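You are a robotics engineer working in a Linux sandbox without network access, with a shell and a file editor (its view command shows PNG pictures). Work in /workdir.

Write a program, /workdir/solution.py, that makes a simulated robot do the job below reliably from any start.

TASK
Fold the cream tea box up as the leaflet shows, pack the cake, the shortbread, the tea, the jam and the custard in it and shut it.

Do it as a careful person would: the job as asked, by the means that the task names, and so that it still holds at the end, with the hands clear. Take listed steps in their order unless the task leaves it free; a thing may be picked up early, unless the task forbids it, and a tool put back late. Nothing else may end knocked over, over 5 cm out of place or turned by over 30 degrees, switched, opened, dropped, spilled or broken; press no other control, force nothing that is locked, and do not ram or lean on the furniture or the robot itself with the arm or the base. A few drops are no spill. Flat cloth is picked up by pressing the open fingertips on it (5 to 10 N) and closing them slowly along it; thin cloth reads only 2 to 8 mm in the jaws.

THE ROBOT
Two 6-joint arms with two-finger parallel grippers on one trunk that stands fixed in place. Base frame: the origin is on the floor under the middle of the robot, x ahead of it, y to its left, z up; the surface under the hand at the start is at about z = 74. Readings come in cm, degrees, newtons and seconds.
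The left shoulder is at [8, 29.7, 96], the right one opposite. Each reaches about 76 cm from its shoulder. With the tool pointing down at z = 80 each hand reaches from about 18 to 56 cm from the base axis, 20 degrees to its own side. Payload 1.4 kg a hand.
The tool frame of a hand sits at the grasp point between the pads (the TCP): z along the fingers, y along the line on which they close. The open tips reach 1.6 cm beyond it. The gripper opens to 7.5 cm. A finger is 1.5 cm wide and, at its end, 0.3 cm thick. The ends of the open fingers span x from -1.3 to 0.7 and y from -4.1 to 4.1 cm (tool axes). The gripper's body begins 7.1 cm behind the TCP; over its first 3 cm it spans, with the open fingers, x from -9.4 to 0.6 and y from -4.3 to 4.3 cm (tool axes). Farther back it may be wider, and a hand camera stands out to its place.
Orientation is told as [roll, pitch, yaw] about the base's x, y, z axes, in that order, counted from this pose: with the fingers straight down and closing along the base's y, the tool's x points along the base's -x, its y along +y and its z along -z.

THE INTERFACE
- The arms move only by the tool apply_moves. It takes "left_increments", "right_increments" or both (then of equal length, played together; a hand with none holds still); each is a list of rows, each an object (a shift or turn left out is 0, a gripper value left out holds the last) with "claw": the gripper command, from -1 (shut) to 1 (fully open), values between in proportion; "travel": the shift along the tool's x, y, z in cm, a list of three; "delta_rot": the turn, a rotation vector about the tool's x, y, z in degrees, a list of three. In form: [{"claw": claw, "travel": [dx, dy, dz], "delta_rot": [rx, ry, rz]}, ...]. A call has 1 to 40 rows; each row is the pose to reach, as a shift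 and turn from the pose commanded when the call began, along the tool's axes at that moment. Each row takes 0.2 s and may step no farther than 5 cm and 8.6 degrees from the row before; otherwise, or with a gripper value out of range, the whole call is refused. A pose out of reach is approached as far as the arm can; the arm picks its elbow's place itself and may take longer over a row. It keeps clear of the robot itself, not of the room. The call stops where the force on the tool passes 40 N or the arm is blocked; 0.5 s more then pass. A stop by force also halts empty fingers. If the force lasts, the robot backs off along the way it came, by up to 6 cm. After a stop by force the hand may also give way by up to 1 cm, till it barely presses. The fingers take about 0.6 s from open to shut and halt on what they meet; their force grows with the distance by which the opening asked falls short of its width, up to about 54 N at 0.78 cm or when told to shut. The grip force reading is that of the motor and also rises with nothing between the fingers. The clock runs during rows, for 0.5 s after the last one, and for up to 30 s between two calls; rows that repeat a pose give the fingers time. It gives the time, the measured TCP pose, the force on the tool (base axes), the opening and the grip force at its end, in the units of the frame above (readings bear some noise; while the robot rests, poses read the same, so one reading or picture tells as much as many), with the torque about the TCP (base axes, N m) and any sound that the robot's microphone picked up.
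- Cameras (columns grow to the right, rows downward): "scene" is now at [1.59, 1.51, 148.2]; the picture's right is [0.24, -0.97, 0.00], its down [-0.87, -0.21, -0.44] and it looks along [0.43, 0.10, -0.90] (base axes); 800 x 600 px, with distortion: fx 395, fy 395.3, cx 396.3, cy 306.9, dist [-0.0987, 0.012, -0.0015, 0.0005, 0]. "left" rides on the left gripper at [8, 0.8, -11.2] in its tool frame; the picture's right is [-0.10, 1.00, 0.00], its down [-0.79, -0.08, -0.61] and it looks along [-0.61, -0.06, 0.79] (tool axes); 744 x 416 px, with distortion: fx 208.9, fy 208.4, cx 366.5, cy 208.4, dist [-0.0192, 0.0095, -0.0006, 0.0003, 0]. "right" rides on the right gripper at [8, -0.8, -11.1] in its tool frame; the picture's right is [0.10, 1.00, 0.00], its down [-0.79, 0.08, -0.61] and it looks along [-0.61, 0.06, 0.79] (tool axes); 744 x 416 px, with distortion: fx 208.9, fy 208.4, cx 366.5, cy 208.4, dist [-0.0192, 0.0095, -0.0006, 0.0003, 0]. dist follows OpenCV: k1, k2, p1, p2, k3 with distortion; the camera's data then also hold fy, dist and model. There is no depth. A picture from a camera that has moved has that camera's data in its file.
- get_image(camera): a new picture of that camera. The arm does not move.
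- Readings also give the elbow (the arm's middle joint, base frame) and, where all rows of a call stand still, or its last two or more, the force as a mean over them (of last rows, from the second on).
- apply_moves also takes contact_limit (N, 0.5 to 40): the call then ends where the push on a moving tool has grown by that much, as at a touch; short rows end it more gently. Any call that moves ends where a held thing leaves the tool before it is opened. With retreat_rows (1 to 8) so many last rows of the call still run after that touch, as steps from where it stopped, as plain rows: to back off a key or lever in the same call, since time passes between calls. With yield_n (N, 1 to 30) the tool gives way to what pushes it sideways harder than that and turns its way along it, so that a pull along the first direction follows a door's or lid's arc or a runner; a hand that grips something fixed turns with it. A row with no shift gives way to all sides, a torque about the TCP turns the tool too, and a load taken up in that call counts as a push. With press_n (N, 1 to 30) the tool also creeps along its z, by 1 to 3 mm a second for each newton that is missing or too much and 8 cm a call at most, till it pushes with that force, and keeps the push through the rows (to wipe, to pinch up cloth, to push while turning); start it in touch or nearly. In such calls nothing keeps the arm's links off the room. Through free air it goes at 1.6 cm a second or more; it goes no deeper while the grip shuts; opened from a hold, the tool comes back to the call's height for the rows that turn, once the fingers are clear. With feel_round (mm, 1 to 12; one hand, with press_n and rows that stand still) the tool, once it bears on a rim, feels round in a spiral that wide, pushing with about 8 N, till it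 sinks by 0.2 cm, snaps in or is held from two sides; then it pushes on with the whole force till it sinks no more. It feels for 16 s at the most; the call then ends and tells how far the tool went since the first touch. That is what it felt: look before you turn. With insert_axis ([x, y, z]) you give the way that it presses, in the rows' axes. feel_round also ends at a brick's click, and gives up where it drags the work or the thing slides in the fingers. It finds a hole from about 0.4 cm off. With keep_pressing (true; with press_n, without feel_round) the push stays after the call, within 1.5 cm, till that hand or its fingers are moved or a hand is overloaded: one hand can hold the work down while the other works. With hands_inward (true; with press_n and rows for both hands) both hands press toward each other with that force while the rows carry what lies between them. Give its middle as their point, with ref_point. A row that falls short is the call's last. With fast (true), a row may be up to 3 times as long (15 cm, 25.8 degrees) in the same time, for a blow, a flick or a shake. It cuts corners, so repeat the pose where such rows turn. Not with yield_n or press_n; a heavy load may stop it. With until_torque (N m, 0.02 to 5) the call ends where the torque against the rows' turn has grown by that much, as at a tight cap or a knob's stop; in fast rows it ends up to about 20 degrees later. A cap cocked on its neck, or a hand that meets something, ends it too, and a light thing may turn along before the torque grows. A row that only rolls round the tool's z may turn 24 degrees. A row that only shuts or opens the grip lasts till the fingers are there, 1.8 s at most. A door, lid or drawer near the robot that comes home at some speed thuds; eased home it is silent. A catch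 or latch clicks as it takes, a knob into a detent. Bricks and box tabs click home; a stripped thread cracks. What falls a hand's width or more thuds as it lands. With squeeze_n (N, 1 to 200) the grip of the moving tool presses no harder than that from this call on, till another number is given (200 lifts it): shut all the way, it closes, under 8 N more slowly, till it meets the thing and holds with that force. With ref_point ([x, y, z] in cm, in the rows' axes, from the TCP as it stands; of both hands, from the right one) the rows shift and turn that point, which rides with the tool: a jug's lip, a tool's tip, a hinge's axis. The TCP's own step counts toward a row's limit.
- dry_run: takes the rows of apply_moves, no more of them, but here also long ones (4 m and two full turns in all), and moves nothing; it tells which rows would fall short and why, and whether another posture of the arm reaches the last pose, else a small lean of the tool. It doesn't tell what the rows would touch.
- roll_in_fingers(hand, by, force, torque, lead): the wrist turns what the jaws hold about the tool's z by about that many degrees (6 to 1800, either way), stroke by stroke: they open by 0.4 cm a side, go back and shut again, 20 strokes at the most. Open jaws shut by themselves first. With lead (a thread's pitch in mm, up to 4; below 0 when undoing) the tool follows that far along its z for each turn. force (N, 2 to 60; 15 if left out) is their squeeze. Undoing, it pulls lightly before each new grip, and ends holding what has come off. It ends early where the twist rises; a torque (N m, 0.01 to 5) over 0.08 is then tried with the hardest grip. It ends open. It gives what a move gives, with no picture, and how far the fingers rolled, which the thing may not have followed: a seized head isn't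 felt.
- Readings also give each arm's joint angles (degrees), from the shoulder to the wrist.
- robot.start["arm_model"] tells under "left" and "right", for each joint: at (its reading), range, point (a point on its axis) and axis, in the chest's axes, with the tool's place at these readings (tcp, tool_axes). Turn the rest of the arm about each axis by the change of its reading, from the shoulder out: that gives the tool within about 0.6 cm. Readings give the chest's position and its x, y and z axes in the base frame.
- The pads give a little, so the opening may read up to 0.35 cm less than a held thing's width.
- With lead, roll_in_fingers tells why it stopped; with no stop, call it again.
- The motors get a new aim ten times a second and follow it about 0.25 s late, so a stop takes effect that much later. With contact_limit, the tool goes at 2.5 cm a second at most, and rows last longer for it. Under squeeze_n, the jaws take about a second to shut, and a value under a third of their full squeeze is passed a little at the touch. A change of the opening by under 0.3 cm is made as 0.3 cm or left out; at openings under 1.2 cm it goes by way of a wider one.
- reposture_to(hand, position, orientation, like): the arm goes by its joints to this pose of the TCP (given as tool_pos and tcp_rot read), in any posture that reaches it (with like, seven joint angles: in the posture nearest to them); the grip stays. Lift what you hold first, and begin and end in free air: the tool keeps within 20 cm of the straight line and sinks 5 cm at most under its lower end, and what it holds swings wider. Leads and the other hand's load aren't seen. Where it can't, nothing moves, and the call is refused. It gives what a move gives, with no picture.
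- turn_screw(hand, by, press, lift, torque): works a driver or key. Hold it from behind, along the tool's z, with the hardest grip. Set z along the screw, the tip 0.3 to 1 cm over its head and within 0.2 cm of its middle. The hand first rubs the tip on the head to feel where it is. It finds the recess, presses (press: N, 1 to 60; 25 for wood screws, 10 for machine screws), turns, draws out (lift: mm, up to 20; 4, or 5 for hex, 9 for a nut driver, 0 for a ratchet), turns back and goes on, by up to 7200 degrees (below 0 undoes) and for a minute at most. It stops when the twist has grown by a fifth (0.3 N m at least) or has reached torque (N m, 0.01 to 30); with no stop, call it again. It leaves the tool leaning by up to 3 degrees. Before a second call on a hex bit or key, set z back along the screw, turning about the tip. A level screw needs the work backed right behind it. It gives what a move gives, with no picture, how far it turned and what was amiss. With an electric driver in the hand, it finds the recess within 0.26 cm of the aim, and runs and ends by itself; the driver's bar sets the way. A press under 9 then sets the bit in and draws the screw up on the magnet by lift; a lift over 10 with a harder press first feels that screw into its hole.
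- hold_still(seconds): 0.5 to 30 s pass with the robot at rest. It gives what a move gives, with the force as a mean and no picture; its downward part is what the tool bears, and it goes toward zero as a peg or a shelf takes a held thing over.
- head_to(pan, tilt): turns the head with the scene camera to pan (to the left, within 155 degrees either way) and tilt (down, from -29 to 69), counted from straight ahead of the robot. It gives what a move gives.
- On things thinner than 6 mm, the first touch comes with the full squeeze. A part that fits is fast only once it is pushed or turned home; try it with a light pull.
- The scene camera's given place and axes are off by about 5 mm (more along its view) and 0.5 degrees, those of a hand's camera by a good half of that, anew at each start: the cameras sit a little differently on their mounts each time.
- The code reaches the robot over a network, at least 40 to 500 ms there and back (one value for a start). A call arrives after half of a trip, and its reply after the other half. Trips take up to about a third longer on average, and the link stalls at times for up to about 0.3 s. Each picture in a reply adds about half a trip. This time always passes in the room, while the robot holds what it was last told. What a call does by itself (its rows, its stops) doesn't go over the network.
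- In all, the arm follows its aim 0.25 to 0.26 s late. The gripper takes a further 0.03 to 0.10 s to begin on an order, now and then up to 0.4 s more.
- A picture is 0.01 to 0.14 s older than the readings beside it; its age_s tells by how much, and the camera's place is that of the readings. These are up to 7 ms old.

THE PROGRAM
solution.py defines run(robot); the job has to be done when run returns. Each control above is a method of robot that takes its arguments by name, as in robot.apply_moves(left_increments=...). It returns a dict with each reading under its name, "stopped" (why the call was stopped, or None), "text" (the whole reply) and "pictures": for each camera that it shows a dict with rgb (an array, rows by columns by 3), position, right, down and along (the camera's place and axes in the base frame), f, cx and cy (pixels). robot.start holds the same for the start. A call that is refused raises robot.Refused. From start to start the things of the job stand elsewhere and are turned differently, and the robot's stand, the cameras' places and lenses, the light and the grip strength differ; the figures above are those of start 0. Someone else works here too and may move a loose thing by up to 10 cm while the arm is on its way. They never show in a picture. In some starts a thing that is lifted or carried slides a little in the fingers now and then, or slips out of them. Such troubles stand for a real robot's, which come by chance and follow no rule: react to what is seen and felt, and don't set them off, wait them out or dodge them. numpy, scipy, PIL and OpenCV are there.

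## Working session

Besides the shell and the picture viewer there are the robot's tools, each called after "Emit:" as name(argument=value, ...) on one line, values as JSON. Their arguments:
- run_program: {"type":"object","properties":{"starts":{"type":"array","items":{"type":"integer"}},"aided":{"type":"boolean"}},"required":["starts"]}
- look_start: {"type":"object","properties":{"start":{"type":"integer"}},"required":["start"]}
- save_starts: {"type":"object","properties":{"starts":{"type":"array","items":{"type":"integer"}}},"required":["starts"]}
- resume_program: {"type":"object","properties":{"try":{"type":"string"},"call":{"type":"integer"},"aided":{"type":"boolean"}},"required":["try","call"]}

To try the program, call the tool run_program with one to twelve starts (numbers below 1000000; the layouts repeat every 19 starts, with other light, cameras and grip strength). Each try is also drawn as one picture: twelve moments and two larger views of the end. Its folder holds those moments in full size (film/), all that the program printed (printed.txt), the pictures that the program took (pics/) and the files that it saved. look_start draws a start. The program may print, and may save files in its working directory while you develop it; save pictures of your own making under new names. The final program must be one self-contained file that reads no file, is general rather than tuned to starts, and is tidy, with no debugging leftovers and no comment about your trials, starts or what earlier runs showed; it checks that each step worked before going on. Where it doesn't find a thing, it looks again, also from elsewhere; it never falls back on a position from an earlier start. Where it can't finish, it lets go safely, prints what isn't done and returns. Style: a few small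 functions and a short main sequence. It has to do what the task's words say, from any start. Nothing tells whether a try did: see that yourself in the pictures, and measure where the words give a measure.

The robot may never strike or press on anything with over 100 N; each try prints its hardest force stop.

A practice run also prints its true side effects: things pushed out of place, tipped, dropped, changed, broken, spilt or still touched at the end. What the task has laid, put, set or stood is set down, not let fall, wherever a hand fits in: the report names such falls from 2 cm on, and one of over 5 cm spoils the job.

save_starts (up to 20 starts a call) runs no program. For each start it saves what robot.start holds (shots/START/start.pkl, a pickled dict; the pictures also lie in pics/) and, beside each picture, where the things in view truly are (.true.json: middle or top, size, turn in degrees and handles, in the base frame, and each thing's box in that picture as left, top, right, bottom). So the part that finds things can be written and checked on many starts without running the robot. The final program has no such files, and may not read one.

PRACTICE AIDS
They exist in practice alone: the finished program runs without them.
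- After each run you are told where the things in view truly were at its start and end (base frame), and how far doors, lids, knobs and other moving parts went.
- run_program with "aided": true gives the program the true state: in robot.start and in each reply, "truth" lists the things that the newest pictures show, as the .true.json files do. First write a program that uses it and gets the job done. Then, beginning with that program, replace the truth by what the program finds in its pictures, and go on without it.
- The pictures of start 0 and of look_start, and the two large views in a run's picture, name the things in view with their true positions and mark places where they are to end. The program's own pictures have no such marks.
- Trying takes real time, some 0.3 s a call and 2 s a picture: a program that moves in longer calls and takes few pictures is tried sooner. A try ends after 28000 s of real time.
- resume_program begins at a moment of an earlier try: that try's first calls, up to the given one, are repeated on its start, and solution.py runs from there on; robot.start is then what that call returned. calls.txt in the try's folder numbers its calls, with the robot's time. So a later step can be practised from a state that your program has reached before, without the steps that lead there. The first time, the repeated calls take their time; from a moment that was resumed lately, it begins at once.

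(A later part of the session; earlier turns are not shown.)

```bash
cd /workdir; cat src/a_geo.py src/b_see.py
```

```text
"""Folds the cream tea box, packs it and shuts it.

Lengths are in cm. The box's own frame has its origin on the table under the middle of the
floor panel, with X toward the box's left side, Y toward its front wall and Z up.
"""
import functools
import itertools
import re
from typing import NamedTuple

import cv2
import numpy as np
from scipy.spatial.transform import Rotation

TABLE = 74.0
CARD = 0.3
X_AXIS, Y_AXIS, Z_AXIS = np.eye(3)
DOWN = -Z_AXIS
OPEN = 7.5
TIP = np.array([0, 0, 1.6])


class GiveUp(Exception):
    """The job can't be finished."""


class Stopped(Exception):
    """A move was stopped or could not be followed."""


class Lost(Stopped):
    """A treat got away from the fingers."""


# ---------------------------------------------------------------- geometry

def unit(v):
    v = np.asarray(v, float)
    return v / np.linalg.norm(v, axis=-1, keepdims=True)


def turn(rotvec):
    """The rotation matrix of a rotation vector in radians."""
    angle = np.sqrt(rotvec[0] ** 2 + rotvec[1] ** 2 + rotvec[2] ** 2)
    if angle < 1e-9:
        return np.eye(3)
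    x, y, z = np.asarray(rotvec) / angle
    k = np.array([[0, -z, y], [z, 0, -x], [-y, x, 0]])
    return np.eye(3) + np.sin(angle) * k + (1 - np.cos(angle)) * k @ k


def spin(axis, degrees):
    return turn(np.asarray(axis, float) * np.radians(degrees))


def rotvec_of(matrix):
    return Rotation.from_matrix(matrix).as_rotvec()


def frame(z, x):
    """Tool axes with the fingers along z and the camera's side as near to x as can be."""
    z = unit(z)
    x = unit(x - z * np.dot(x, z))
    return np.c_[x, np.cross(z, x), z]


def tool_axes(roll_pitch_yaw):
    return Rotation.from_euler('xyz', roll_pitch_yaw, degrees=True).as_matrix() @ np.diag([-1., 1, -1])


class Chain:
    """One arm's kinematics."""
    JOINTS = [0, 1, 3, 4, 5, 6]

    def __init__(self, start, side):
        model, chest = start['arm_model'][side], np.round(start['chest position'], 1)
        self.home = np.radians(model['at'])[self.JOINTS]
        self.low, self.high = np.radians(model['range'])[self.JOINTS].T
        self.points = np.array(model['point'])[self.JOINTS] + chest
        self.axes = unit(np.array(model['axis'])[self.JOINTS])
        self.tcp = np.array(model['tcp']) + chest
        self.tool = Rotation.from_matrix(np.array(model['tool_axes']).T).as_matrix()

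    def forward(self, q):
        """The TCP, the tool's axes, and a point on and the axis of each joint."""
        rot, shift, points, axes = np.eye(3), np.zeros(3), [], []
        for point, axis, angle in zip(self.points, self.axes, q - self.home):
            points.append(rot @ point + shift)
            axes.append(rot @ axis)
            rot = rot @ turn(axis * angle)
            shift = points[-1] - rot @ point
        return rot @ self.tcp + shift, rot @ self.tool, np.array(points), np.array(axes)

    def guess(self, pos, rot):
        """Joint angles from which to seek a pose."""
        out = pos - rot @ [4.4, 0, 18] - self.points[0]
        q = np.r_[np.arctan2(out[1], out[0]) * self.axes[0, 2], np.radians([30, 70, 80, 90, 0])]
        _, tool, _, axes = self.forward(q)
        q[5] = np.arctan2(np.cross(tool[:, 0], rot[:, 0]) @ axes[5], tool[:, 0] @ rot[:, 0])
        return q

    def inverse(self, pos, rot, q, error):
        """The joint angles near q for a pose of the TCP, and by how much they miss it."""
        for _ in range(40):
            tcp, tool, points, axes = self.forward(q)
            miss = np.r_[pos - tcp, 20 * rotvec_of(rot @ tool.T)]
            if np.abs(miss).max() < 0.005:
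                break
            jac = np.c_[np.cross(axes, tcp - points), 20 * axes].T
            step = np.linalg.solve(jac.T @ jac + 0.05 * np.eye(6), jac.T @ miss)
            q = np.clip(q + step * min(1, 0.4 / np.abs(step).max()), self.low + error, self.high + error)
        return q, np.abs(miss).max()


def block(xs, ys, zs):
    return np.array([(x, y, z) for x in xs for y in ys for z in zs], float)


def hand_shape(opening):
    """The corners of the hand's convex parts, in tool axes."""
    parts = []
    for sign in (1, -1):
        blade = np.vstack([block((-0.6, 0.6), (0, 0.3), [1.6]), block((-3.4, 0.6), (0, 1.4), [-1.6]),
                           block((-5.6, 0.6), (0, 2.6), [-3.8]), block((-5.6, 0.6), (0, 3.0), [-5.5])])
        root = np.vstack([block((-9.4, 0.6), (0, 3.6), (-7.1, -5.4)), block([-5.6], (0, 2.6), [-3.8])])
        parts += [(part + [0, opening / 2, 0]) * [1, sign, 1] for part in (blade, root)]
    return parts + [block((-9.4, 0.6), (-4.3, 4.3), (-10.1, -7.1)), block((-7.6, -1.4), (-3, 3), (-20, -10.1)),
                    block((-1.4, 10), (-2.2, 2.2), (-14.2, -10.6))]


# ---------------------------------------------------------------- the blank

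def both_halves(half):
    return half + [(-x, y) for x, y in half[::-1]]


def blank_panels():
    """For each panel: its parent, a point on its crease, the way out from there, its outline."""
    panels = {
        'floor': (None, (0, 0), (0, 0), both_halves([(9.65, -8.15), (9.65, 8.15)])),
        'front': ('floor', (0, 8.15), (0, 1), both_halves([(9.65, 8.15), (9.7, 13.46)])),
        'top': ('front', (0, 13.46), (0, 1), both_halves([(9.4, 13.46), (9.4, 14.13)])),
        'inner': ('top', (0, 14.13), (0, 1), both_halves(
            [(9.35, 14.13), (9.1, 19.1), (6.9, 19.1), (6.8, 19.4), (3.6, 19.4), (3.5, 19.1)])),
        'back': ('floor', (0, -8.15), (0, -1), both_halves([(9.6, -8.15), (9.6, -13.46)])),
        'lid': ('back', (0, -13.46), (0, -1), both_halves([(9.2, -13.46), (9.2, -28.76)])),
        'flap': ('lid', (0, -28.76), (0, -1), both_halves([(8.75, -28.76), (7.55, -33.25)]))}
    side = [(9.65, -7.82), (14.97, -7.82), (14.97, 7.82), (9.65, 7.82)]
    ear = [(9.95, 7.82), (14.8, 7.82), (14.8, 11.9), (13.75, 13.65), (9.95, 13.65)]
    wing = [(9.2, -14.1), (10.2, -14.4), (11.2, -15.2), (12.4, -16.7), (13.7, -19.1), (13.7, -26.4), (9.2, -28.1)]
    for s, name in ((1, 'left'), (-1, 'right')):
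        panels[name + ' side'] = ('floor', (s * 9.65, 0), (s, 0), np.array(side) * [s, 1])
        panels[name + ' front ear'] = (name + ' side', (0, 7.82), (0, 1), np.array(ear) * [s, 1])
        panels[name + ' back ear'] = (name + ' side', (0, -7.82), (0, -1), np.array(ear) * [s, -1])
        panels[name + ' wing'] = ('lid', (s * 9.2, 0), (s, 0), np.array(wing) * [s, 1])
    return panels


class Blank:
    """The card as hinged panels, with the edges and lines that a camera can see on it."""
    PANELS = blank_panels()
    NAMES = list(PANELS)
    SCALE, CORNER = 20, np.array([-18, -36])

    def __init__(self):
        self.labels = np.full((58 * self.SCALE, 36 * self.SCALE), -1, np.int16)
        self.moved_by = np.eye(len(self.NAMES), dtype=bool)
        edges = []
        lines = [(0, (s * 3.7, 7.45), (s * 7.0, 7.45)) for s in (1, -1)]
        for i, (parent, point, out, outline) in enumerate(self.PANELS.values()):
            outline = np.array(outline, float)
            cv2.fillPoly(self.labels, [np.int32((outline - self.CORNER) * self.SCALE)], i)
            edges += [(i, a, b) for a, b in zip(outline, np.roll(outline, -1, 0))]
            if parent:
                self.moved_by[i] |= self.moved_by[self.NAMES.index(parent)]
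                if self.NAMES[i] not in ('top', 'inner'):
                    lines.append((i, *outline[np.abs((outline - point) @ out) < 0.01]))
        samples = [(i, is_line, *point, *unit(np.subtract(b, a)))
                   for is_line, group in enumerate((edges, lines)) for i, a, b in group
                   for point in self.along(np.array(a), np.array(b))]
        samples = np.array(samples)
        self.panel, self.is_line = samples[:, 0].astype(int), samples[:, 1] > 0
        self.point, self.tangent = (np.c_[samples[:, k:k + 2], np.zeros(len(samples))] for k in (2, 4))
        aside = np.cross(self.tangent, Z_AXIS)
        left, right = (self.label_at((self.point + k * aside)[:, :2]) < 0 for k in (0.12, -0.12))
        self.cut_face = aside * (left * 1.0 - right)[:, None]

    @staticmethod
    def along(a, b):
        count = int(np.linalg.norm(b - a) / 0.7)
        return [a + (b - a) * (k + 0.5) / count for k in range(count)]

    def place(self, pose, angles):
        """Each panel's rotation and shift from the flat drawing, and its crease's point and axis."""
        rots, shifts = [turn(Z_AXIS * pose[2])], [np.array([pose[0], pose[1], TABLE + CARD / 2])]
        pivots, axes = [shifts[0]], [Z_AXIS]
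        for (parent, point, out, _), angle in zip(list(self.PANELS.values())[1:], angles):
            k, point, axis = self.NAMES.index(parent), np.array([*point, 0]), np.array([out[1], -out[0], 0])
            pivots.append(rots[k] @ point + shifts[k])
            axes.append(rots[k] @ axis)
            rots.append(rots[k] @ turn(axis * angle))
            shifts.append(pivots[-1] - rots[-1] @ point)
        return np.array(rots), np.array(shifts), np.array(pivots), np.array(axes)

    def label_at(self, flat):
        cells = np.clip((flat - self.CORNER) * self.SCALE, 0, np.array(self.labels.shape[::-1]) - 1).astype(int)
        return self.labels[cells[..., 1], cells[..., 0]]

    def cast(self, rots, shifts, eye, rays):
        """The first panel on each ray (-1 for none), and how far away it is."""
        starts = np.einsum('pji,pj->pi', rots, eye - shifts)[:, None]
        rays = rays @ rots
        far = -starts[..., 2] / np.where(np.abs(rays[..., 2]) < 1e-6, 1e-6, rays[..., 2])
        labels = self.label_at(starts[..., :2] + rays[..., :2] * far[..., None])
        far[(labels != np.arange(len(rots))[:, None]) | (far < 0)] = np.inf
        return np.where(np.isfinite(far.min(0)), far.argmin(0), -1), far.min(0)


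BLANK = Blank()


# ---------------------------------------------------------------- cameras

class Camera:
    """A picture with its camera's lens and place."""

    def __init__(self, picture):
        self.rgb = picture['rgb']
        self.smooth = cv2.GaussianBlur(self.rgb.astype(np.float32), (0, 0), 0.6) + 4
        self.lens = np.array([[picture['f'], 0, picture['cx']], [0, picture['fy'], picture['cy']], [0, 0, 1]])
        self.dist = np.array(picture['dist'], float)
        self.eye = np.array(picture['position'], float)
        self.rot = Rotation.from_matrix(np.c_[picture['right'], picture['down'], picture['along']]).as_matrix()

    def project(self, points):
        """Pixels of points; those far outside the view get -1000."""
        local = (points - self.eye) @ self.rot
        x, y = (local[..., k] / np.maximum(local[..., 2], 0.01) for k in (0, 1))
        (k1, k2, p1, p2, _), r2 = self.dist, x * x + y * y
        gain = 1 + k1 * r2 + k2 * r2 * r2
        uv = np.stack([x * gain + 2 * p1 * x * y + p2 * (r2 + 2 * x * x),
                       y * gain + 2 * p2 * x * y + p1 * (r2 + 2 * y * y)], -1)
        uv = uv * np.diag(self.lens)[:2] + self.lens[:2, 2]
        return np.where((r2 < 1.5 * (self.lens[0, 2] ** 2 + self.lens[1, 2] ** 2) / self.lens[0, 0] ** 2)[..., None],
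                        uv, -1000)

    def rays(self, uv):
        flat = cv2.undistortPoints(np.asarray(uv, float).reshape(-1, 1, 2), self.lens, self.dist)[:, 0]
        return unit(np.c_[flat, np.ones(len(flat))]) @ self.rot.T

    def sample(self, image, uv, outside=0):
        uv = uv.astype(np.float32)
        return cv2.remap(image, uv[..., 0], uv[..., 1], cv2.INTER_LINEAR, borderValue=(outside,) * 3)

    def outline(self, corners):
        """The convex hull in the picture of the part of a convex body that is in view."""
        middle = corners.mean(0)
        points = np.vstack([corners + (other - corners) * k for other in (middle, corners[::-1]) for k in (0, .25, .5)])
        uv = self.project(points)
        uv = uv[uv[:, 0] > -999]
        return cv2.convexHull(np.int32(uv)) if len(uv) > 2 else None


def window_mean(values, low, high):
    """Along axis 1, for each index, the mean of the values from low to high after it."""
    sums = np.cumsum(values, 1)
    index = np.arange(values.shape[1])
    last = values.shape[1] - 1
    return (sums[:, np.clip(index + high, 0, last)] - sums[:, np.clip(index + low - 1, 0, last)]) / (high - low + 1)


class Edges:
    """The box's edges as one camera should see them, and where they are found in its picture."""
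    OUTLINE, FOLD, LINE, CUT = range(4)
    WORTH = np.array([1, 0.25, 0.4, 1])

    def __init__(self, camera, placed, panels):
        self.camera = camera
        rots, shifts = placed[:2]
        rot = rots[BLANK.panel]
        points = np.einsum('nij,nj->ni', rot, BLANK.point) + shifts[BLANK.panel]
        tangent, normal = np.einsum('nij,nj->ni', rot, BLANK.tangent), rot[:, :, 2]
        sight, distance = unit(points - camera.eye), np.linalg.norm(points - camera.eye, axis=1)
        across = unit(np.cross(sight, tangent))
        aside = across * (3 * distance / camera.lens[0, 0] + 0.1)[:, None]
        (left, left_far), (right, right_far), (_, far) = (
            BLANK.cast(rots, shifts, camera.eye, unit(points + k * aside - camera.eye)) for k in (-1, 1, 0))
        flip = (right == BLANK.panel) & (left != BLANK.panel) | (left < 0)
        across[flip] *= -1
        inside, outside = np.where(flip, right, left), np.where(flip, left, right)
        bend = np.abs((rots[inside, :, 2] * rots[outside, :, 2]).sum(1))
        facing = -(sight * normal).sum(1)
        cut = (np.einsum('nij,nj->ni', rot, BLANK.cut_face) * sight).sum(1) < -0.35
        self.kind = np.select([BLANK.is_line, outside < 0, cut], [self.LINE, self.OUTLINE, self.CUT], self.FOLD)
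        apart = (bend < 0.85) | (np.maximum(left_far, right_far) > distance + 1.5)
        good = np.choose(self.kind, [inside >= 0, apart, (outside >= 0) & (bend > 0.97) & (facing > 0.3), apart])
        good &= (far > distance - 0.5) & (np.minimum(left_far, right_far) > distance - 2.5)
        face = np.choose(self.kind, [np.sign((across * normal).sum(1)), np.sign(facing), np.sign(facing), 0])
        points = points + normal * face[:, None] * CARD / 2
        uv = camera.project(points)
        along = camera.project(points + 0.01 * tangent) - uv
        good &= (camera.sample(camera.free, uv[None])[0] > 0.99) & (np.linalg.norm(along, axis=1) > 0.01)
        good &= panels[BLANK.panel]
        self.kind, self.panel, self.points, self.uv = self.kind[good], BLANK.panel[good], points[good], uv[good]
        self.along = along[good] * 100
        self.normal = unit(self.along[:, ::-1] * [1, -1])
        slopes = np.stack([((camera.project(self.points + 0.01 * axis) - self.uv) * self.normal).sum(1) * 100
                           for axis in np.eye(3)], 1)
        sign = np.sign((slopes * across[good]).sum(1))[:, None]
        self.normal, self.slopes = self.normal * sign, slopes * sign
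        self.scale = np.linalg.norm(np.cross(self.slopes, normal[good]), axis=1)
        self.apart = (self.uv - self.uv[:, None]) @ [1, 1j] / (self.normal @ [1, 1j])[:, None]
< truncated lines 313-453 >
...!= 'scene':
            tcp, tool = self.arm(camera.name)[:2]
            camera.eye, camera.rot = tcp + tool @ camera.eye, tool @ camera.rot

    def camera_jacobian(self, camera, points, slopes):
        """How fixed points' places in the picture (along the slopes) change with the state."""
        jac = np.zeros((len(points), len(self.x)))
        mount = self.HEAD if camera.name == 'scene' else self.MOUNT[camera.name]
        jac[:, mount] = -np.c_[slopes @ camera.rot, np.cross(points - camera.eye, slopes) @ camera.rot]
        if camera.name != 'scene':
            _, _, joints, axes = self.arm(camera.name)
            about = -(np.cross(points[:, None] - joints, slopes[:, None]) * axes).sum(2)
            jac[:, self.OFFSET[camera.name]] = jac[:, self.PLAY[camera.name]] = about
        return jac

    def edge_jacobian(self, edges, placed):
        jac = self.camera_jacobian(edges.camera, edges.points, edges.slopes)
        about = (np.cross(edges.points[:, None] - placed[2], edges.slopes[:, None]) * placed[3]).sum(2)
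        jac[:, :2], jac[:, 2:17] = edges.slopes[:, :2], about * BLANK.moved_by[edges.panel]
        return jac

    def fit(self, cameras, panels=ALL_PANELS):
        """Fits the state to pictures of some panels. Returns the share of their outline that was found."""
        prior, information, cov = self.x.copy(), np.linalg.inv(self.cov), self.cov
        for shrink in (1, 0.8, 0.5, 0.3, 0.15, 0.07, 0):
            placed, rows = self.placed(), []
            for camera in cameras:
                self.seat(camera)
                edges = Edges(camera, placed, panels)
                if len(edges.kind):
                    jac = self.edge_jacobian(edges, placed)
                    reach = 3 + shrink * np.minimum(2.5 * np.sqrt(((jac @ self.cov) * jac).sum(1)), 40)
                    rows.append((jac, reach, *edges.search(reach), edges.kind))
            if not rows:
                return 0
            jac, reach, found, trust, kind = (np.concatenate(part) for part in zip(*rows))
            step = np.zeros(len(prior))
            for width in (2, 1, 0.5, 0.3, 0.2, 0.2):
                weight = trust / (1 + ((found - jac @ step) / (width * reach + 0.3)) ** 2) ** 2 / 1.2 ** 2
                cov = np.linalg.inv(information + jac.T @ (jac * weight[:, None]))
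                step = cov @ (jac.T @ (weight * found) - information @ (self.x - prior))
            self.x += step
        self.cov = (cov + cov.T) / 2
        for camera in cameras:
            self.seat(camera)
        hit = (trust > 0.3) & (np.abs(found - jac @ step) < 1.5)
        return hit[kind == Edges.OUTLINE].mean() if (kind == Edges.OUTLINE).any() else 0

    def agreement(self, camera, wood):
        """How far a picture bears out the box's edges, less the card that is expected on rays which meet bare wood."""
        placed = self.placed()
        edges, covered = Edges(camera, placed, ALL_PANELS), BLANK.cast(*placed[:2], camera.eye, wood)[0] >= 0
        if not len(edges.kind):
            return 0
        scale = np.linalg.norm(edges.slopes, axis=1)
        reach, apart = 1.5 + 0.3 * scale, edges.apart
        crowd = ((np.abs(apart.real) < reach[:, None]) * np.maximum(1 - np.abs(apart.imag) / scale[:, None], 0)).sum(1)
        found, trust = edges.search(reach)
        return ((trust * np.exp(-(found / reach) ** 2) - MISS * Edges.WORTH[edges.kind]) / crowd).sum() - WOOD * covered.sum()

    def bare_wood(self, camera):
        """Rays, about 1 cm apart, on which a picture shows the table round the box."""
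        points = self.box()[0] + block(np.arange(-22., 28), np.arange(-40., 26), [0])
        uv, rays = camera.project(points)[None], unit(points - camera.eye)
        tint = np.log(camera.smooth[..., 0] / camera.smooth[..., 2])
        tint, free = (camera.sample(cv2.erode(image, np.ones((5, 5))), uv)[0] for image in (tint, camera.free))
        card = (free > 0.99) & (BLANK.cast(*self.placed()[:2], camera.eye, rays)[0] >= 0)
        return rays[(free > 0.99) & (tint > (np.percentile(tint[card], 35) + 0.45 if card.any() else np.inf))]

    def scan(self, cameras, names, guesses):
        """Fits the state to pictures, given only that some creases' angles are near one of many guesses."""
        if not names:
            return self.fit(cameras)
        creases = [BLANK.NAMES.index(name) for name in names]
        moved, cov = BLANK.moved_by[:, creases].any(1), self.cov.copy()
        self.fit(cameras, ~moved)
        self.cov, merits, views = cov, [], [(camera, self.bare_wood(camera)) for camera in cameras]
        for guess in guesses:
            self.x[np.add(creases, 2)] = np.radians(guess)
            merits.append(sum(self.agreement(*view) for view in views))
        self.merits = merits
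        for name, degrees in zip(names, np.atleast_1d(guesses[np.argmax(merits)])):
            self.expect(name, degrees, 3)
        return self.fit(cameras)

    def bears_out(self, cameras, names, guesses):
        """Fits the state to pictures, the head's first, seeking the box anew if it fits badly. False if that fails too."""
        before = self.x.copy(), self.cov.copy()
        fits = [(0.35, *before)]
        for anew in (False, True):
            self.x, self.cov = (part.copy() for part in before)
            if anew:
                self.seat(cameras[0])
                self.relocate(find_blank(cameras[0], self.x[self.ANGLES])[0])
            fits.append((self.scan(cameras, names, guesses) - 0.05 * anew, self.x, self.cov))
            if fits[-1][0] > 0.75:
                break
        self.share, self.x, self.cov = max(fits, key=lambda fit: fit[0])
        return self.share > 0.35

    def measure(self, jac, miss, noise, doubt=np.inf):
        """Takes in a measurement that is off its forecast by `miss`, unless that is over `doubt` standard deviations."""
        trust = np.linalg.inv(jac @ self.cov @ jac.T + noise ** 2 * np.eye(len(miss)))
        if miss @ trust @ miss < doubt ** 2:
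            gain = self.cov @ jac.T @ trust
            self.x += gain @ miss
            self.cov = self.cov - gain @ jac @ self.cov

    def fit_fingertips(self, cameras):
        """Fits a hand camera's mount to where it sees its own open fingertips: what is dark in all its pictures."""
        camera, lightest = cameras[-1], np.max([camera.smooth[..., 1] for camera in cameras], 0)
        tcp, tool = self.arm(camera.name)[:2]
        for sign in (1, -1):
            self.seat(camera)
            point = tcp + tool @ (FINGERTIP_MARK * [1, sign, 1])
            uv = camera.project(point)
            seen = fingertip_pixel(lightest, uv)
            if seen is None:
                continue
            slopes = np.stack([camera.project(point + 0.01 * axis) - uv for axis in np.eye(3)], 1) * 100
            jac = self.camera_jacobian(camera, np.array([point, point]), slopes)
            jac[:, self.OFFSET[camera.name]] = jac[:, self.PLAY[camera.name]] = 0
            self.measure(jac, seen - uv, 0.5, 4)

    def fit_touch(self, side, height):
        """Takes in that the shut fingertips are at a height. Returns how far off that they were believed to be."""
        tcp, tool, joints, axes = self.arm(side)
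        tip, jac = tcp + tool @ TIP, np.zeros((1, len(self.x)))
        jac[0, self.OFFSET[side]] = jac[0, self.PLAY[side]] = np.cross(axes, tip - joints)[:, 2]
        self.measure(jac, np.array([height - tip[2]]), 0.12)
        return abs(height - tip[2])


FINGERTIP_MARK = np.array([0.45, 3.93, 1.35])


def fingertip_pixel(image, near):
    """The middle of the last 20 square pixels of a dark fingertip, if it stands against an even, light ground."""
    u, v = np.round(near).astype(int)
    patch = image[v - 18:v + 19, u - 20:u + 21]
    dark, ground = np.percentile(patch, 3), np.median(patch[:20])
    if np.percentile(patch[:6], 5) < max(2 * dark, 0.8 * ground):
        return None
    cover = np.clip(((ground - patch) / (ground - dark) - 0.3) / 0.4, 0, 1)
    blobs = cv2.connectedComponents((cover > 0).astype(np.uint8))[1]
    cover *= blobs == blobs[-1, patch[-1].argmin()]
    area = cover.sum(1)
    cover *= np.clip((20 - np.cumsum(area) + area) / np.maximum(area, 1e-6), 0, 1)[:, None]
    rows, columns = np.mgrid[v - 18:v + 19, u - 20:u + 21]
    return np.array([(cover * columns).sum(), (cover * rows).sum()]) / cover.sum()


def table_grid(cell, height):
    """Points over the table: rows run along the base's x from 0, columns along its y from -70."""
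    x, y = np.mgrid[0:90:cell, -70:70:cell]
    return np.stack([x, y, np.full(x.shape, TABLE + height)], -1)


def table_map(camera, image, cell, height=CARD):
    """A picture redrawn from above."""
    return camera.sample(image, camera.project(table_grid(cell, height)))


def find_blank(camera, angles):
    """The place and turn of the blank, folded to some angles, and how well it matches there (up to 1)."""
    cell = 0.5
    colour, free = table_map(camera, camera.smooth, cell) + 1, table_map(camera, camera.free, cell)
    tint, light = np.log(colour[..., 0] / colour[..., 2]), np.log(colour[..., 2])
    brown = np.percentile(tint[free > 0.5], 88)
    dark = np.median(light[(tint > brown - 0.15) & (free > 0.5)])
    wood, card = tint > brown - 0.3, (tint < brown - 0.4) & (light > dark + 0.6)
    evidence = np.pad((card * 1.0 - wood) * free, 72).astype(np.float32)
    offsets, best = np.arange(-72, 73) * cell, (0, None)
    rays = unit(block(offsets + 37, offsets - 10, [TABLE + CARD]) - camera.eye)
    for degrees in range(-180, 180, 4):
        placed = BLANK.place((37, -10, np.radians(degrees)), angles)
        shape = (BLANK.cast(*placed[:2], camera.eye, rays)[0] >= 0).astype(np.uint8).reshape(145, 145)
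        rim, core = (op(shape, np.ones((7, 7), np.uint8)) for op in (cv2.dilate, cv2.erode))
        pattern = (2.0 * shape - rim - 0.8 * core).astype(np.float32)
        match = cv2.matchTemplate(evidence, pattern, cv2.TM_CCORR) / np.abs(pattern).sum()
        row, column = np.unravel_index(match.argmax(), match.shape)
        if match.max() > best[0]:
            best = match.max(), np.array([row * cell, column * cell - 70, np.radians(degrees)])
    return best[::-1]


# ---------------------------------------------------------------- the treats

class Treat(NamedTuple):
    """A treat's size, its place in the box, and the bounds of its colour as `against_wood` tells it."""
    name: str
    size: tuple
    berth: tuple
    low: tuple
    high: tuple
    lid_only: bool = False

    def is_round(self):
        return self.size[0] == self.size[1]

    def rim(self):
        """Points round the footprint and their outward normals, as complex numbers."""
        if self.is_round():
            normals = np.exp(2j * np.pi * np.arange(28) / 28)
            return normals * self.size[0] / 2, normals
        normals, shares = np.repeat([1, 1j, -1, -1j], 7), np.tile(np.linspace(-0.8, 0.8, 7), 4)
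        square = normals * (1 + 1j * shares) / 2
        return square.real * self.size[0] + 1j * square.imag * self.size[1], normals


TREATS = [Treat('cake', (7.0, 4.0, 2.4), (3.7, -3.3), (0.05, -0.22, -2), (2, 2, 0.6)),
          Treat('shortbread', (6.6, 3.6, 2.0), (-4.0, -3.3), (-0.45, 0.2, -0.7), (0.03, 4, 3)),
          Treat('tea', (4.2, 5.0, 1.8), (-5.4, 2.5), (-4, -0.6, -1.5), (-0.58, 2, 3)),
          Treat('jam', (3.8, 3.8, 2.0), (-0.65, 2.7), (-0.06, -4, -3), (3, -0.33, 1)),
          Treat('custard', (4.6, 4.6, 2.4), (4.35, 2.5), (-0.55, -0.8, 0.4), (-0.1, -0.15, 3), True)]


def against_wood(camera):
    """Each pixel's log(red / green), log(green / blue) and log(green), less those of the table's wood."""
    red, green, blue = np.moveaxis(np.log(camera.smooth), -1, 0)
    colour, tint = np.stack([red - green, green - blue, green], -1), red - blue
    brown = np.percentile(tint[camera.free > 0.5], 88)
    return colour - np.median(colour[(np.abs(tint - brown) < 0.15) & (camera.free > 0.5)], 0)


def likeness(camera, low, high):
    """For each pixel, from 0 to 1, whether its colour lies within bounds."""
    colour = against_wood(camera)
    return np.clip(np.minimum(colour - low, high - colour).min(-1) / 0.06 + 0.5, 0, 1).astype(np.float32)


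def outline_match(camera, image, treat, poses, width):
    """For each pose, how much more of a treat's colour lies just inside its outline than just outside."""
    points, normals = (part * np.exp(1j * poses[:, 2:]) for part in treat.rim())
    points = points + poses[:, :1] + 1j * poses[:, 1:2]
    far_side = ((points - complex(*camera.eye[:2])) / normals).real > 0
    height = TABLE + treat.size[2] * (far_side | treat.lid_only)
    inside, outside = (camera.project(np.stack([p.real, p.imag, height], -1))
                       for p in (points - width * normals, points + width * normals))
    seen = camera.sample(camera.free, inside) * camera.sample(camera.free, outside)
    return ((camera.sample(image, inside) - camera.sample(image, outside)) * seen).mean(1)


def fit_treat(camera, image, treat, pose):
    """How well a treat matches near a place and turn (up to 1), and the best place and turn there."""
    steps = np.linspace(-1, 1, 11)
    for reach, swing in ((2.4, 0.7), (0.6, 0.2), (0.2, 0.06)):
        poses = pose + block(steps * reach, steps * reach, [0] if treat.is_round() else steps * swing)
        pose = poses[sum(outline_match(camera, image, treat, poses, width) for width in (0.15, 0.5, 0.8)).argmax()]
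    return max(outline_match(camera, image, treat, pose[None], width)[0] for width in (0.4, 0.7, 1.1)), pose


def likely_places(camera, image, treat):
    """The middles of the patches of a treat's colour that are most nearly of its size."""
    cell, radii = 0.5, np.abs(treat.rim()[0])
    plan, places = table_map(camera, image * camera.free, cell, treat.size[2]), table_grid(cell, 0)[..., :2]
    distance = np.hypot(*np.mgrid[-12:13, -12:13]) * cell
    disc, ring = distance < radii.min(), np.abs(distance - radii.max() - 1) < 0.6
    blobs = cv2.filter2D(plan, -1, disc / disc.sum() - ring / ring.sum()) - (np.abs(places[..., 0] - 42) > 28)
    for _ in range(4):
        place = places[np.unravel_index(blobs.argmax(), blobs.shape)]
        blobs[np.linalg.norm(places - place, axis=-1) < 4] = -9
        yield place


def find_treat(camera, treat, near=None):
    """A treat's place and turn, anywhere or near a place, or None if the picture doesn't show it clearly."""
    lettering = int(np.clip(0.3 * camera.lens[0, 0] / (camera.eye[2] - TABLE), 1, 3)) * 2 + 1
    image = cv2.morphologyEx(likeness(camera, treat.low, treat.high), cv2.MORPH_CLOSE, np.ones((lettering,) * 2))
    fits = [fit_treat(camera, image, treat, np.r_[place[:2], yaw])
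            for place in (likely_places(camera, image, treat) if near is None else [near])
            for yaw in (0, np.pi / 2)[treat.is_round():]]
    match, pose = max(fits, key=lambda fit: fit[0])
    return pose if match > (0.88 if treat.lid_only and near is None else 0.55) else None
```

```bash
cd /workdir; sed -n 92,236p src/b_see.py
```

```text
        self.scale = np.linalg.norm(np.cross(self.slopes, normal[good]), axis=1)
        self.apart = (self.uv - self.uv[:, None]) @ [1, 1j] / (self.normal @ [1, 1j])[:, None]

    def scores(self, reach):
        """Offsets across each edge in pixels, and how well the picture shows that edge there."""
        offsets = np.arange(-reach - 7, reach + 7.1, 0.5)
        uv = self.uv[:, None] + offsets[None, :, None] * self.normal[:, None]
        colour = sum(self.camera.sample(self.camera.smooth, uv + k * self.along[:, None], 1)
                     for k in (-0.2, 0, 0.2)) / 3
        free = self.camera.sample(self.camera.free, uv)
        light, tint = colour[..., 2], np.log(colour[..., 0] / colour[..., 2])
        before, after = window_mean(light, -4, -1), window_mean(light, 1, 4)
        step = (before - after) / np.maximum(window_mean(light, -8, 8), 5)
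        wood = window_mean(tint, 2, 6) - window_mean(tint, -6, -2)
        outline = step * np.clip(wood / 0.2, 0.15, 1) / 0.25
        valleys = []
        for half in (2, 4):
            core = np.maximum(window_mean(light, -half // 2, half // 2), 5)
            sides = np.stack([window_mean(light, -3 * half, -2 * half), window_mean(light, 2 * half, 3 * half)])
            valleys.append((0.7 * sides.min(0) + 0.3 * sides.max(0)) / core - 1)
        line = np.where(self.scale[:, None] > 9, valleys[1], valleys[0])
        brown = window_mean(tint, -2, 2) - np.maximum(window_mean(tint, -12, -8), window_mean(tint, 8, 12))
        cut = line * np.clip(brown / 0.1, 0, 1) / 0.15
        score = np.choose(self.kind[:, None], [outline, np.abs(step) / 0.08, line / 0.03, np.maximum(cut, np.abs(step) / 0.2)])
        score[window_mean(free, -6, 6) < 0.99] = 0
        return offsets[14:-14], score[:, 14:-14]

    def search(self, reach):
        """For each edge its offset in pixels and the trust in that. Inner edges keep away from the outline."""
        offsets, score = self.scores(int(reach.max()) + 1)
        peak = (score >= np.roll(score, 1, 1)) & (score >= np.roll(score, -1, 1))
        rival = (np.abs(self.apart.imag) < 0.5 * np.linalg.norm(self.along, axis=1)[:, None]) & (self.kind == self.OUTLINE)
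        halfway = 0.5 * self.apart.real * rival * (self.kind != self.OUTLINE)[:, None]
        low, high = (np.minimum(reach, np.where(k * halfway > 0.5, k * halfway, 99).min(1)) for k in (-1, 1))
        peak &= (-low[:, None] <= offsets) & (offsets <= high[:, None])
        merit = peak * np.minimum(score, 3 + 0.05 * score) * np.exp(-(offsets / reach[:, None]) ** 2)
        rows, best = np.arange(len(score)), np.clip(merit.argmax(1), 1, len(offsets) - 2)
        low, mid, high = (score[rows, best + k] for k in (-1, 0, 1))
        found = offsets[best] + 0.25 * np.clip((high - low) / np.maximum(2 * mid - low - high, 1e-6), -1, 1)
        trust = np.clip(mid - 0.6, 0, 1) * peak[rows, best] * self.WORTH[self.kind]
        return found, trust * ((self.WORTH[self.kind] == 1) | (reach < 12))


# ---------------------------------------------------------------- what is known of the scene

ALL_PANELS = np.ones(len(BLANK.NAMES), bool)
WOOD_COLOUR = (-0.1, -0.18, -1), (0.12, 0.25, 1)
MISS, WOOD = 0.4, 1


class Belief:
    """A Kalman filter over the box's place, its creases, the cameras' mounts and the joints' errors."""
    POSE, ANGLES, HEAD = slice(0, 3), slice(3, 17), slice(17, 23)
    MOUNT = {'left': slice(23, 29), 'right': slice(29, 35)}
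    OFFSET = {'left': slice(35, 41), 'right': slice(41, 47)}
    PLAY = {'left': slice(47, 53), 'right': slice(53, 59)}
    PLAY_SPREAD = np.radians([0.15, 0.15, 0.2, 0.4, 0.4, 0.4])

    def __init__(self, start):
        self.chains = {side: Chain(start, side) for side in ('left', 'right')}
        self.x = np.zeros(59)
        spread = np.r_[20, 20, 1, [0.003] * 14, 0.5, 0.5, 0.8, [0.009] * 3, [0.3, 0.3, 0.5, .005, .005, .005] * 2,
                       np.radians([1.2, 1.2, 1.5, 2.5, 2.5, 2] * 2), self.PLAY_SPREAD, self.PLAY_SPREAD]
        self.cov = np.diag(spread ** 2)
        self.readings, self.joints, self.loose = start, {}, np.ones(14)
        self.note(start)

    def note(self, reply):
        """Takes in new readings. What was known of a joint's play fades as that joint turns."""
        self.readings = reply
        for side in self.chains:
            q = np.radians(reply[side + '_joint angles'])[Chain.JOINTS]
            keep = np.exp(-np.linalg.norm(q - self.joints.get(side, q)) / 0.6)
            part, self.joints[side] = self.PLAY[side], q
            self.x[part] *= keep
            self.cov[part] *= keep
            self.cov[:, part] *= keep
            self.cov[part, part] += np.diag(self.PLAY_SPREAD ** 2 * (1 - keep ** 2))

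    def loosen(self, index, spread):
        index = np.arange(len(self.x))[index]
        self.cov[index, index] += np.square(spread)

    def relocate(self, pose):
        self.x[self.POSE], self.cov[self.POSE], self.cov[:, self.POSE] = pose, 0, 0
        self.loosen(self.POSE, [1.2, 1.2, 0.04])

    def joint_error(self, side):
        return self.x[self.OFFSET[side]] + self.x[self.PLAY[side]]

    def arm(self, side):
        return self.chains[side].forward(self.joints[side] + self.joint_error(side))

    def placed(self):
        return BLANK.place(self.x[self.POSE], self.x[self.ANGLES])

    def box(self):
        """The box frame's origin and axes."""
        return np.array([self.x[0], self.x[1], TABLE]), turn(Z_AXIS * self.x[2])

    def angle(self, name):
        return np.degrees(self.x[2 + BLANK.NAMES.index(name)])

    def expect(self, name, degrees, spread):
        k = 2 + BLANK.NAMES.index(name)
        self.x[k], self.cov[k], self.cov[:, k] = np.radians(degrees), 0, 0
        self.cov[k, k] = np.radians(spread) ** 2

    def lock(self, names):
        """Takes in that some creases are held at a right angle for good."""
        for name in names:
            self.expect(name, 90, 0.3)
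            self.loose[BLANK.NAMES.index(name) - 1] = 0

    def view(self, name, picture):
        """The camera of a picture, put where it is believed to be, with a mask of what the arms leave free."""
        camera = Camera(picture)
        camera.name, camera.told = name, (camera.eye, camera.rot)
        if name != 'scene':
            tcp, tool = np.array(self.readings[name + '_tool_pos']), tool_axes(self.readings[name + '_tcp_rot'])
            camera.told = tool.T @ (camera.eye - tcp), tool.T @ camera.rot
        self.seat(camera)
        covered = np.zeros(camera.rgb.shape[:2], np.uint8)
        for side in self.chains:
            tcp, tool, joints, _ = self.arm(side)
            parts = [part @ tool.T + tcp for part in hand_shape(self.readings[side + '_opening'])]
            if side == name:
                parts.pop()
            else:
                ball = 4.6 * unit(block(*[(-1, 1)] * 3))
                ball = np.vstack([ball, 4.6 * np.eye(3), -4.6 * np.eye(3)]) * 1.2
                parts += [np.vstack([joints[a] + ball, joints[b] + ball]) for a, b in ((1, 2), (2, 3), (3, 4), (4, 5))]
            for hull in map(camera.outline, parts):
                if hull is not None:
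                    cv2.fillConvexPoly(covered, hull, 1)
        camera.free = 1 - cv2.dilate(covered, np.ones((5, 5), np.uint8)).astype(np.float32)
        return camera

    def seat(self, camera):
        eye, rot = camera.told
        mount = self.x[self.HEAD if camera.name == 'scene' else self.MOUNT[camera.name]]
        camera.eye, camera.rot = eye + rot @ mount[:3], rot @ turn(mount[3:])
        if camera.name != 'scene':
            tcp, tool = self.arm(camera.name)[:2]
            camera.eye, camera.rot = tcp + tool @ camera.eye, tool @ camera.rot
```

```bash
cd /workdir; cat src/c_move.py
```

```text
# ---------------------------------------------------------------- motion

class Way(NamedTuple):
    """A waypoint: the tool's point `on` is to be at `point`, and to push with `force` there."""
    point: np.ndarray
    axes: np.ndarray
    opening: float = 0
    on: np.ndarray = TIP
    force: np.ndarray = np.zeros(3)

    def tcp(self):
        return self.point - self.axes @ self.on

    def shifted(self, shift):
        return self._replace(point=self.point + shift)

    def pressing(self, newtons):
        return self._replace(force=-newtons * Z_AXIS)


class Hand:
    """Turns waypoints into rows, allowing for the joints' errors, friction and softness."""
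    STIFFNESS = np.array([8000, 8000, 8000, 1800, 1600, 1600])
    FRICTION = np.radians([0.28, 1.05, 0.75, 0.7, 0.65, 0.62])

    def __init__(self, belief, side):
        self.belief, self.side, self.chain = belief, side, belief.chains[side]
        self.opening, self.sag, self.trim = OPEN, np.zeros(6), np.zeros(6)
        self.restart()

    def restart(self):
        """Plans on from the measured pose."""
        self.lose_track()
        self.aim = self.command = self.belief.joints[self.side]
        self.drag, self.torque = np.zeros(6), np.zeros(6)
        self.commit()

    def commit(self):
        """Notes that all that was planned has been played."""
        self.played = self.aim, self.command, self.drag, self.torque, self.opening

    def out_of_reach(self, way):
        """Drops what was planned and not played, and returns the exception that says why."""
        self.aim, self.command, self.drag, self.torque, self.opening = self.played
        return Stopped(f'the {self.side} hand cannot reach {way.point.round()}')

    def lose_track(self):
        """The robot counts the next rows from about the measured pose."""
        self.sent, self.lost = (self.reading('tool_pos'), tool_axes(self.reading('tcp_rot')), self.opening), True

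    def bridge(self, row):
        """Rows from the pose last sent to another row."""
        (pos, rot, _), (end, axes, opening) = self.sent, row
        swing = rotvec_of(rot.T @ axes)
        count = int(max(np.linalg.norm(end - pos) / 2, np.linalg.norm(swing) / 0.1)) + 1
        return [(pos + k * (end - pos), rot @ turn(swing * k), opening) for k in np.arange(1, count + 1) / count]

    def reading(self, name):
        return np.array(self.belief.readings[f'{self.side}_{name}'])

    def where(self, on=TIP):
        tcp, tool = self.belief.arm(self.side)[:2]
        return tcp + tool @ on

    def outward(self, point):
        return unit((point - self.chain.points[0]) * [1, 1, 0])

    def aimed(self, on=TIP):
        """The waypoint at which the hand is meant to be now."""
        tcp, tool = self.chain.forward(self.aim + self.belief.joint_error(self.side))[:2]
        return Way(tcp + tool @ on, tool, self.opening, on)

    def solve(self, way, near=None):
        """The joint readings for a waypoint, or None where it is out of reach."""
        error = self.belief.joint_error(self.side)
        seed = self.chain.guess(way.tcp(), way.axes) if near is None else near + error
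        q, miss = self.chain.inverse(way.tcp(), way.axes, seed, error)
        return q - error if miss < 0.3 else None

    def leaned(self, way):
        """A waypoint with the fingers leaning away from the shoulder by as much as the arm's reach demands."""
        out = self.outward(way.point)
        for lean in np.arange(0, 56, 2):
            leaning = way._replace(axes=spin(np.cross(DOWN, out), lean) @ way.axes)
            if self.solve(leaning.shifted(1.5 * out)) is not None:
                return leaning
        raise self.out_of_reach(way)

    def step(self, q, torque, opening, pace):
        """Rows that take the arm to the joint readings q, loaded with a torque."""
        self.drag = np.clip(self.drag + (q - self.aim) / 0.003, -1, 1)
        command = q + self.sag + self.trim + self.drag * self.FRICTION + torque / self.STIFFNESS
        command = np.clip(command, self.chain.low, self.chain.high)
        for count in itertools.count(1):
            shares = np.linspace(0, 1, count + 1)
            poses = [self.chain.forward(self.command + k * (command - self.command))[:2] for k in shares]
            if all(np.linalg.norm(b[0] - a[0]) < pace and np.trace(a[1].T @ b[1]) > 1 + 2 * np.cos(0.14)
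                   for a, b in zip(poses, poses[1:])):
                break
        rows = [(*pose, self.opening + k * (opening - self.opening)) for pose, k in zip(poses[1:], shares[1:])]
        self.aim, self.command, self.torque, self.opening = q, command, torque, opening
        return rows

    def rows(self, ways, pace=2.5):
        """Rows along straight lines through waypoints, each of about `pace` cm at the most."""
        rows = []
        for way in map(self.leaned, ways):
            now, torque = self.aimed(), self.torque
            start, swing = now.tcp() + now.axes @ way.on, rotvec_of(now.axes.T @ way.axes)
            count = int(max(np.linalg.norm(way.point - start) / pace, np.linalg.norm(swing) / 0.1,
                            abs(way.opening - now.opening) / 1.5)) + 1
            for k in np.arange(1, count + 1) / count:
                between = way._replace(point=start + k * (way.point - start), axes=now.axes @ turn(swing * k))
                q = self.solve(between, self.aim)
                if q is None:
                    raise self.out_of_reach(way)
                joints, axes = self.chain.forward(q + self.belief.joint_error(self.side))[2:]
                load = (np.cross(between.point - joints, way.force) * axes).sum(1)
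                rows += self.step(q, torque + k * (load - torque), now.opening + k * (way.opening - now.opening), 4.5)
        return rows

    def raised(self, way, height):
        """A waypoint lifted to a height over the table, and drawn in as far as the reach demands."""
        high = way.pressing(0).shifted(Z_AXIS * max(0, TABLE + height - way.point[2]))
        for pull in range(20):
            if self.solve(high.shifted((1.5 - pull) * self.outward(way.point))) is not None:
                return high.shifted(-pull * self.outward(way.point))
        raise self.out_of_reach(way)

    def travel(self, way, height):
        """Rows that rise to a height, swing across and come down to a waypoint."""
        self.trim, way = np.zeros(6), self.leaned(way)
        rows = self.rows([self.raised(self.aimed(way.on), height)], 3.5)
        return rows + self.step(self.solve(self.raised(way, height)), np.zeros(6), way.opening, 4.5) + self.rows([way])

    def correct(self):
        """Lets the next rows take out what the hand is off its aim."""
        joints = self.belief.joints[self.side]
        error = self.aim - joints
        self.trim = np.clip(self.trim + error * np.where(error * self.drag > 0, 0.9, 0.4), -0.03, 0.03)
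        self.aim = joints

    def increments(self, rows):
        pos, rot, _ = self.sent
        return [{'claw': float(np.clip(2 * opening / OPEN - 1, -1, 1)), 'travel': (rot.T @ (p - pos)).tolist(),
                 'delta_rot': np.degrees(rotvec_of(rot.T @ r)).tolist()} for p, r, opening in rows]


class Rig:
    """The robot with both hands and all that is known of the scene."""

    def __init__(self, robot):
        self.robot, self.belief = robot, Belief(robot.start)
        self.left, self.right = self.hands = Hand(self.belief, 'left'), Hand(self.belief, 'right')
        self.clicks, self.treats, self.table = 0, {}, None

    def listen(self, reply):
        self.clicks += sum(heard.count('click') for heard in re.findall('heard: .*', reply['text']))
        return reply

    def note(self, reply):
        self.belief.note(reply)
        return self.listen(reply)

    def play(self, plans, **options):
        """Plays each hand's rows together, and goes on where the robot stops because something left a pinch."""
        while any(plans.values()):
            length = min(40, max(map(len, plans.values())))
            part = {hand: (rows + (rows or [hand.sent])[-1:] * length)[:length] for hand, rows in plans.items()}
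            reply = self.note(self.robot.apply_moves(
                **{hand.side + '_increments': hand.increments(rows) for hand, rows in part.items()}, **options))
            slip = re.search(r'row (\d+).*left the tool', reply['text'])
            if 'out of reach' in reply['text'] or reply['stopped'] and not slip:
                for hand in self.hands:
                    hand.restart()
                raise Stopped(reply['stopped'] or 'out of reach')
            done = int(slip[1]) if slip else length
            for hand, rows in part.items():
                hand.sent, plans[hand] = rows[done - 1], plans[hand][done:]
            for hand in self.hands if slip else ():
                row = hand.sent
                hand.lose_track()
                plans[hand] = hand.bridge(row) + plans.get(hand, [])
        for hand in plans:
            hand.commit()

    def move(self, hand, ways, pace=2.5, rest=0, **options):
        rows = hand.rows(ways, pace)
        self.play({hand: rows + rows[-1:] * rest}, **options)

    def resync(self, hand):
        """Gives a hand in free air a pose outright, so that its rows count from a pose that is known."""
        position, orientation = hand.reading('tool_pos') + 0.5 * Z_AXIS, hand.reading('tcp_rot')
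        self.note(self.robot.reposture_to(hand=hand.side, position=position.tolist(), orientation=orientation.tolist()))
        hand.restart()
        hand.sent, hand.lost = (position, tool_axes(orientation), hand.opening), False
        hand.command = hand.chain.inverse(*hand.sent[:2], hand.command, 0)[0]
        hand.commit()

    def rise(self, hand, height):
        self.move(hand, [hand.aimed(), hand.raised(hand.aimed(), height)])

    def go(self, hand, way, height=9):
        """Travels through free air, and learns there how far the joints sag."""
        if hand.lost:
            self.rise(hand, height)
            self.resync(hand)
        self.play({hand: hand.travel(way, height)})
        hand.sag += 0.25 * np.clip(hand.aim - self.belief.joints[hand.side], -0.02, 0.02)

    def settle(self, hand, way, within=0.25):
        """Brings the hand to a waypoint nearby, correcting until it is there."""
        for _ in range(4):
            if np.linalg.norm(way.point - hand.where(way.on)) < within:
                break
            hand.correct()
            self.move(hand, [way], 1)

    def reach(self, hand, way, height=9):
        self.go(hand, way, height)
        self.settle(hand, way)

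    def trace(self, hand, ways, each=2, pace=1.5, **options):
        """Follows waypoints closely, correcting after every few."""
        for first in range(0, len(ways), each):
            hand.correct()
            self.move(hand, ways[first:first + each], pace, **options)

    def wait(self, seconds):
        for left in np.arange(seconds, 0.4, -30):
            self.note(self.robot.hold_still(seconds=float(min(left, 30))))

    def picture(self, name):
        return self.belief.view(name, self.listen(self.robot.get_image(camera=name))['pictures'][name])

    def spot(self, x, y, z=0):
        """A point given in the box's frame."""
        origin, axes = self.belief.box()
        return origin + axes @ [x, y, z]
```

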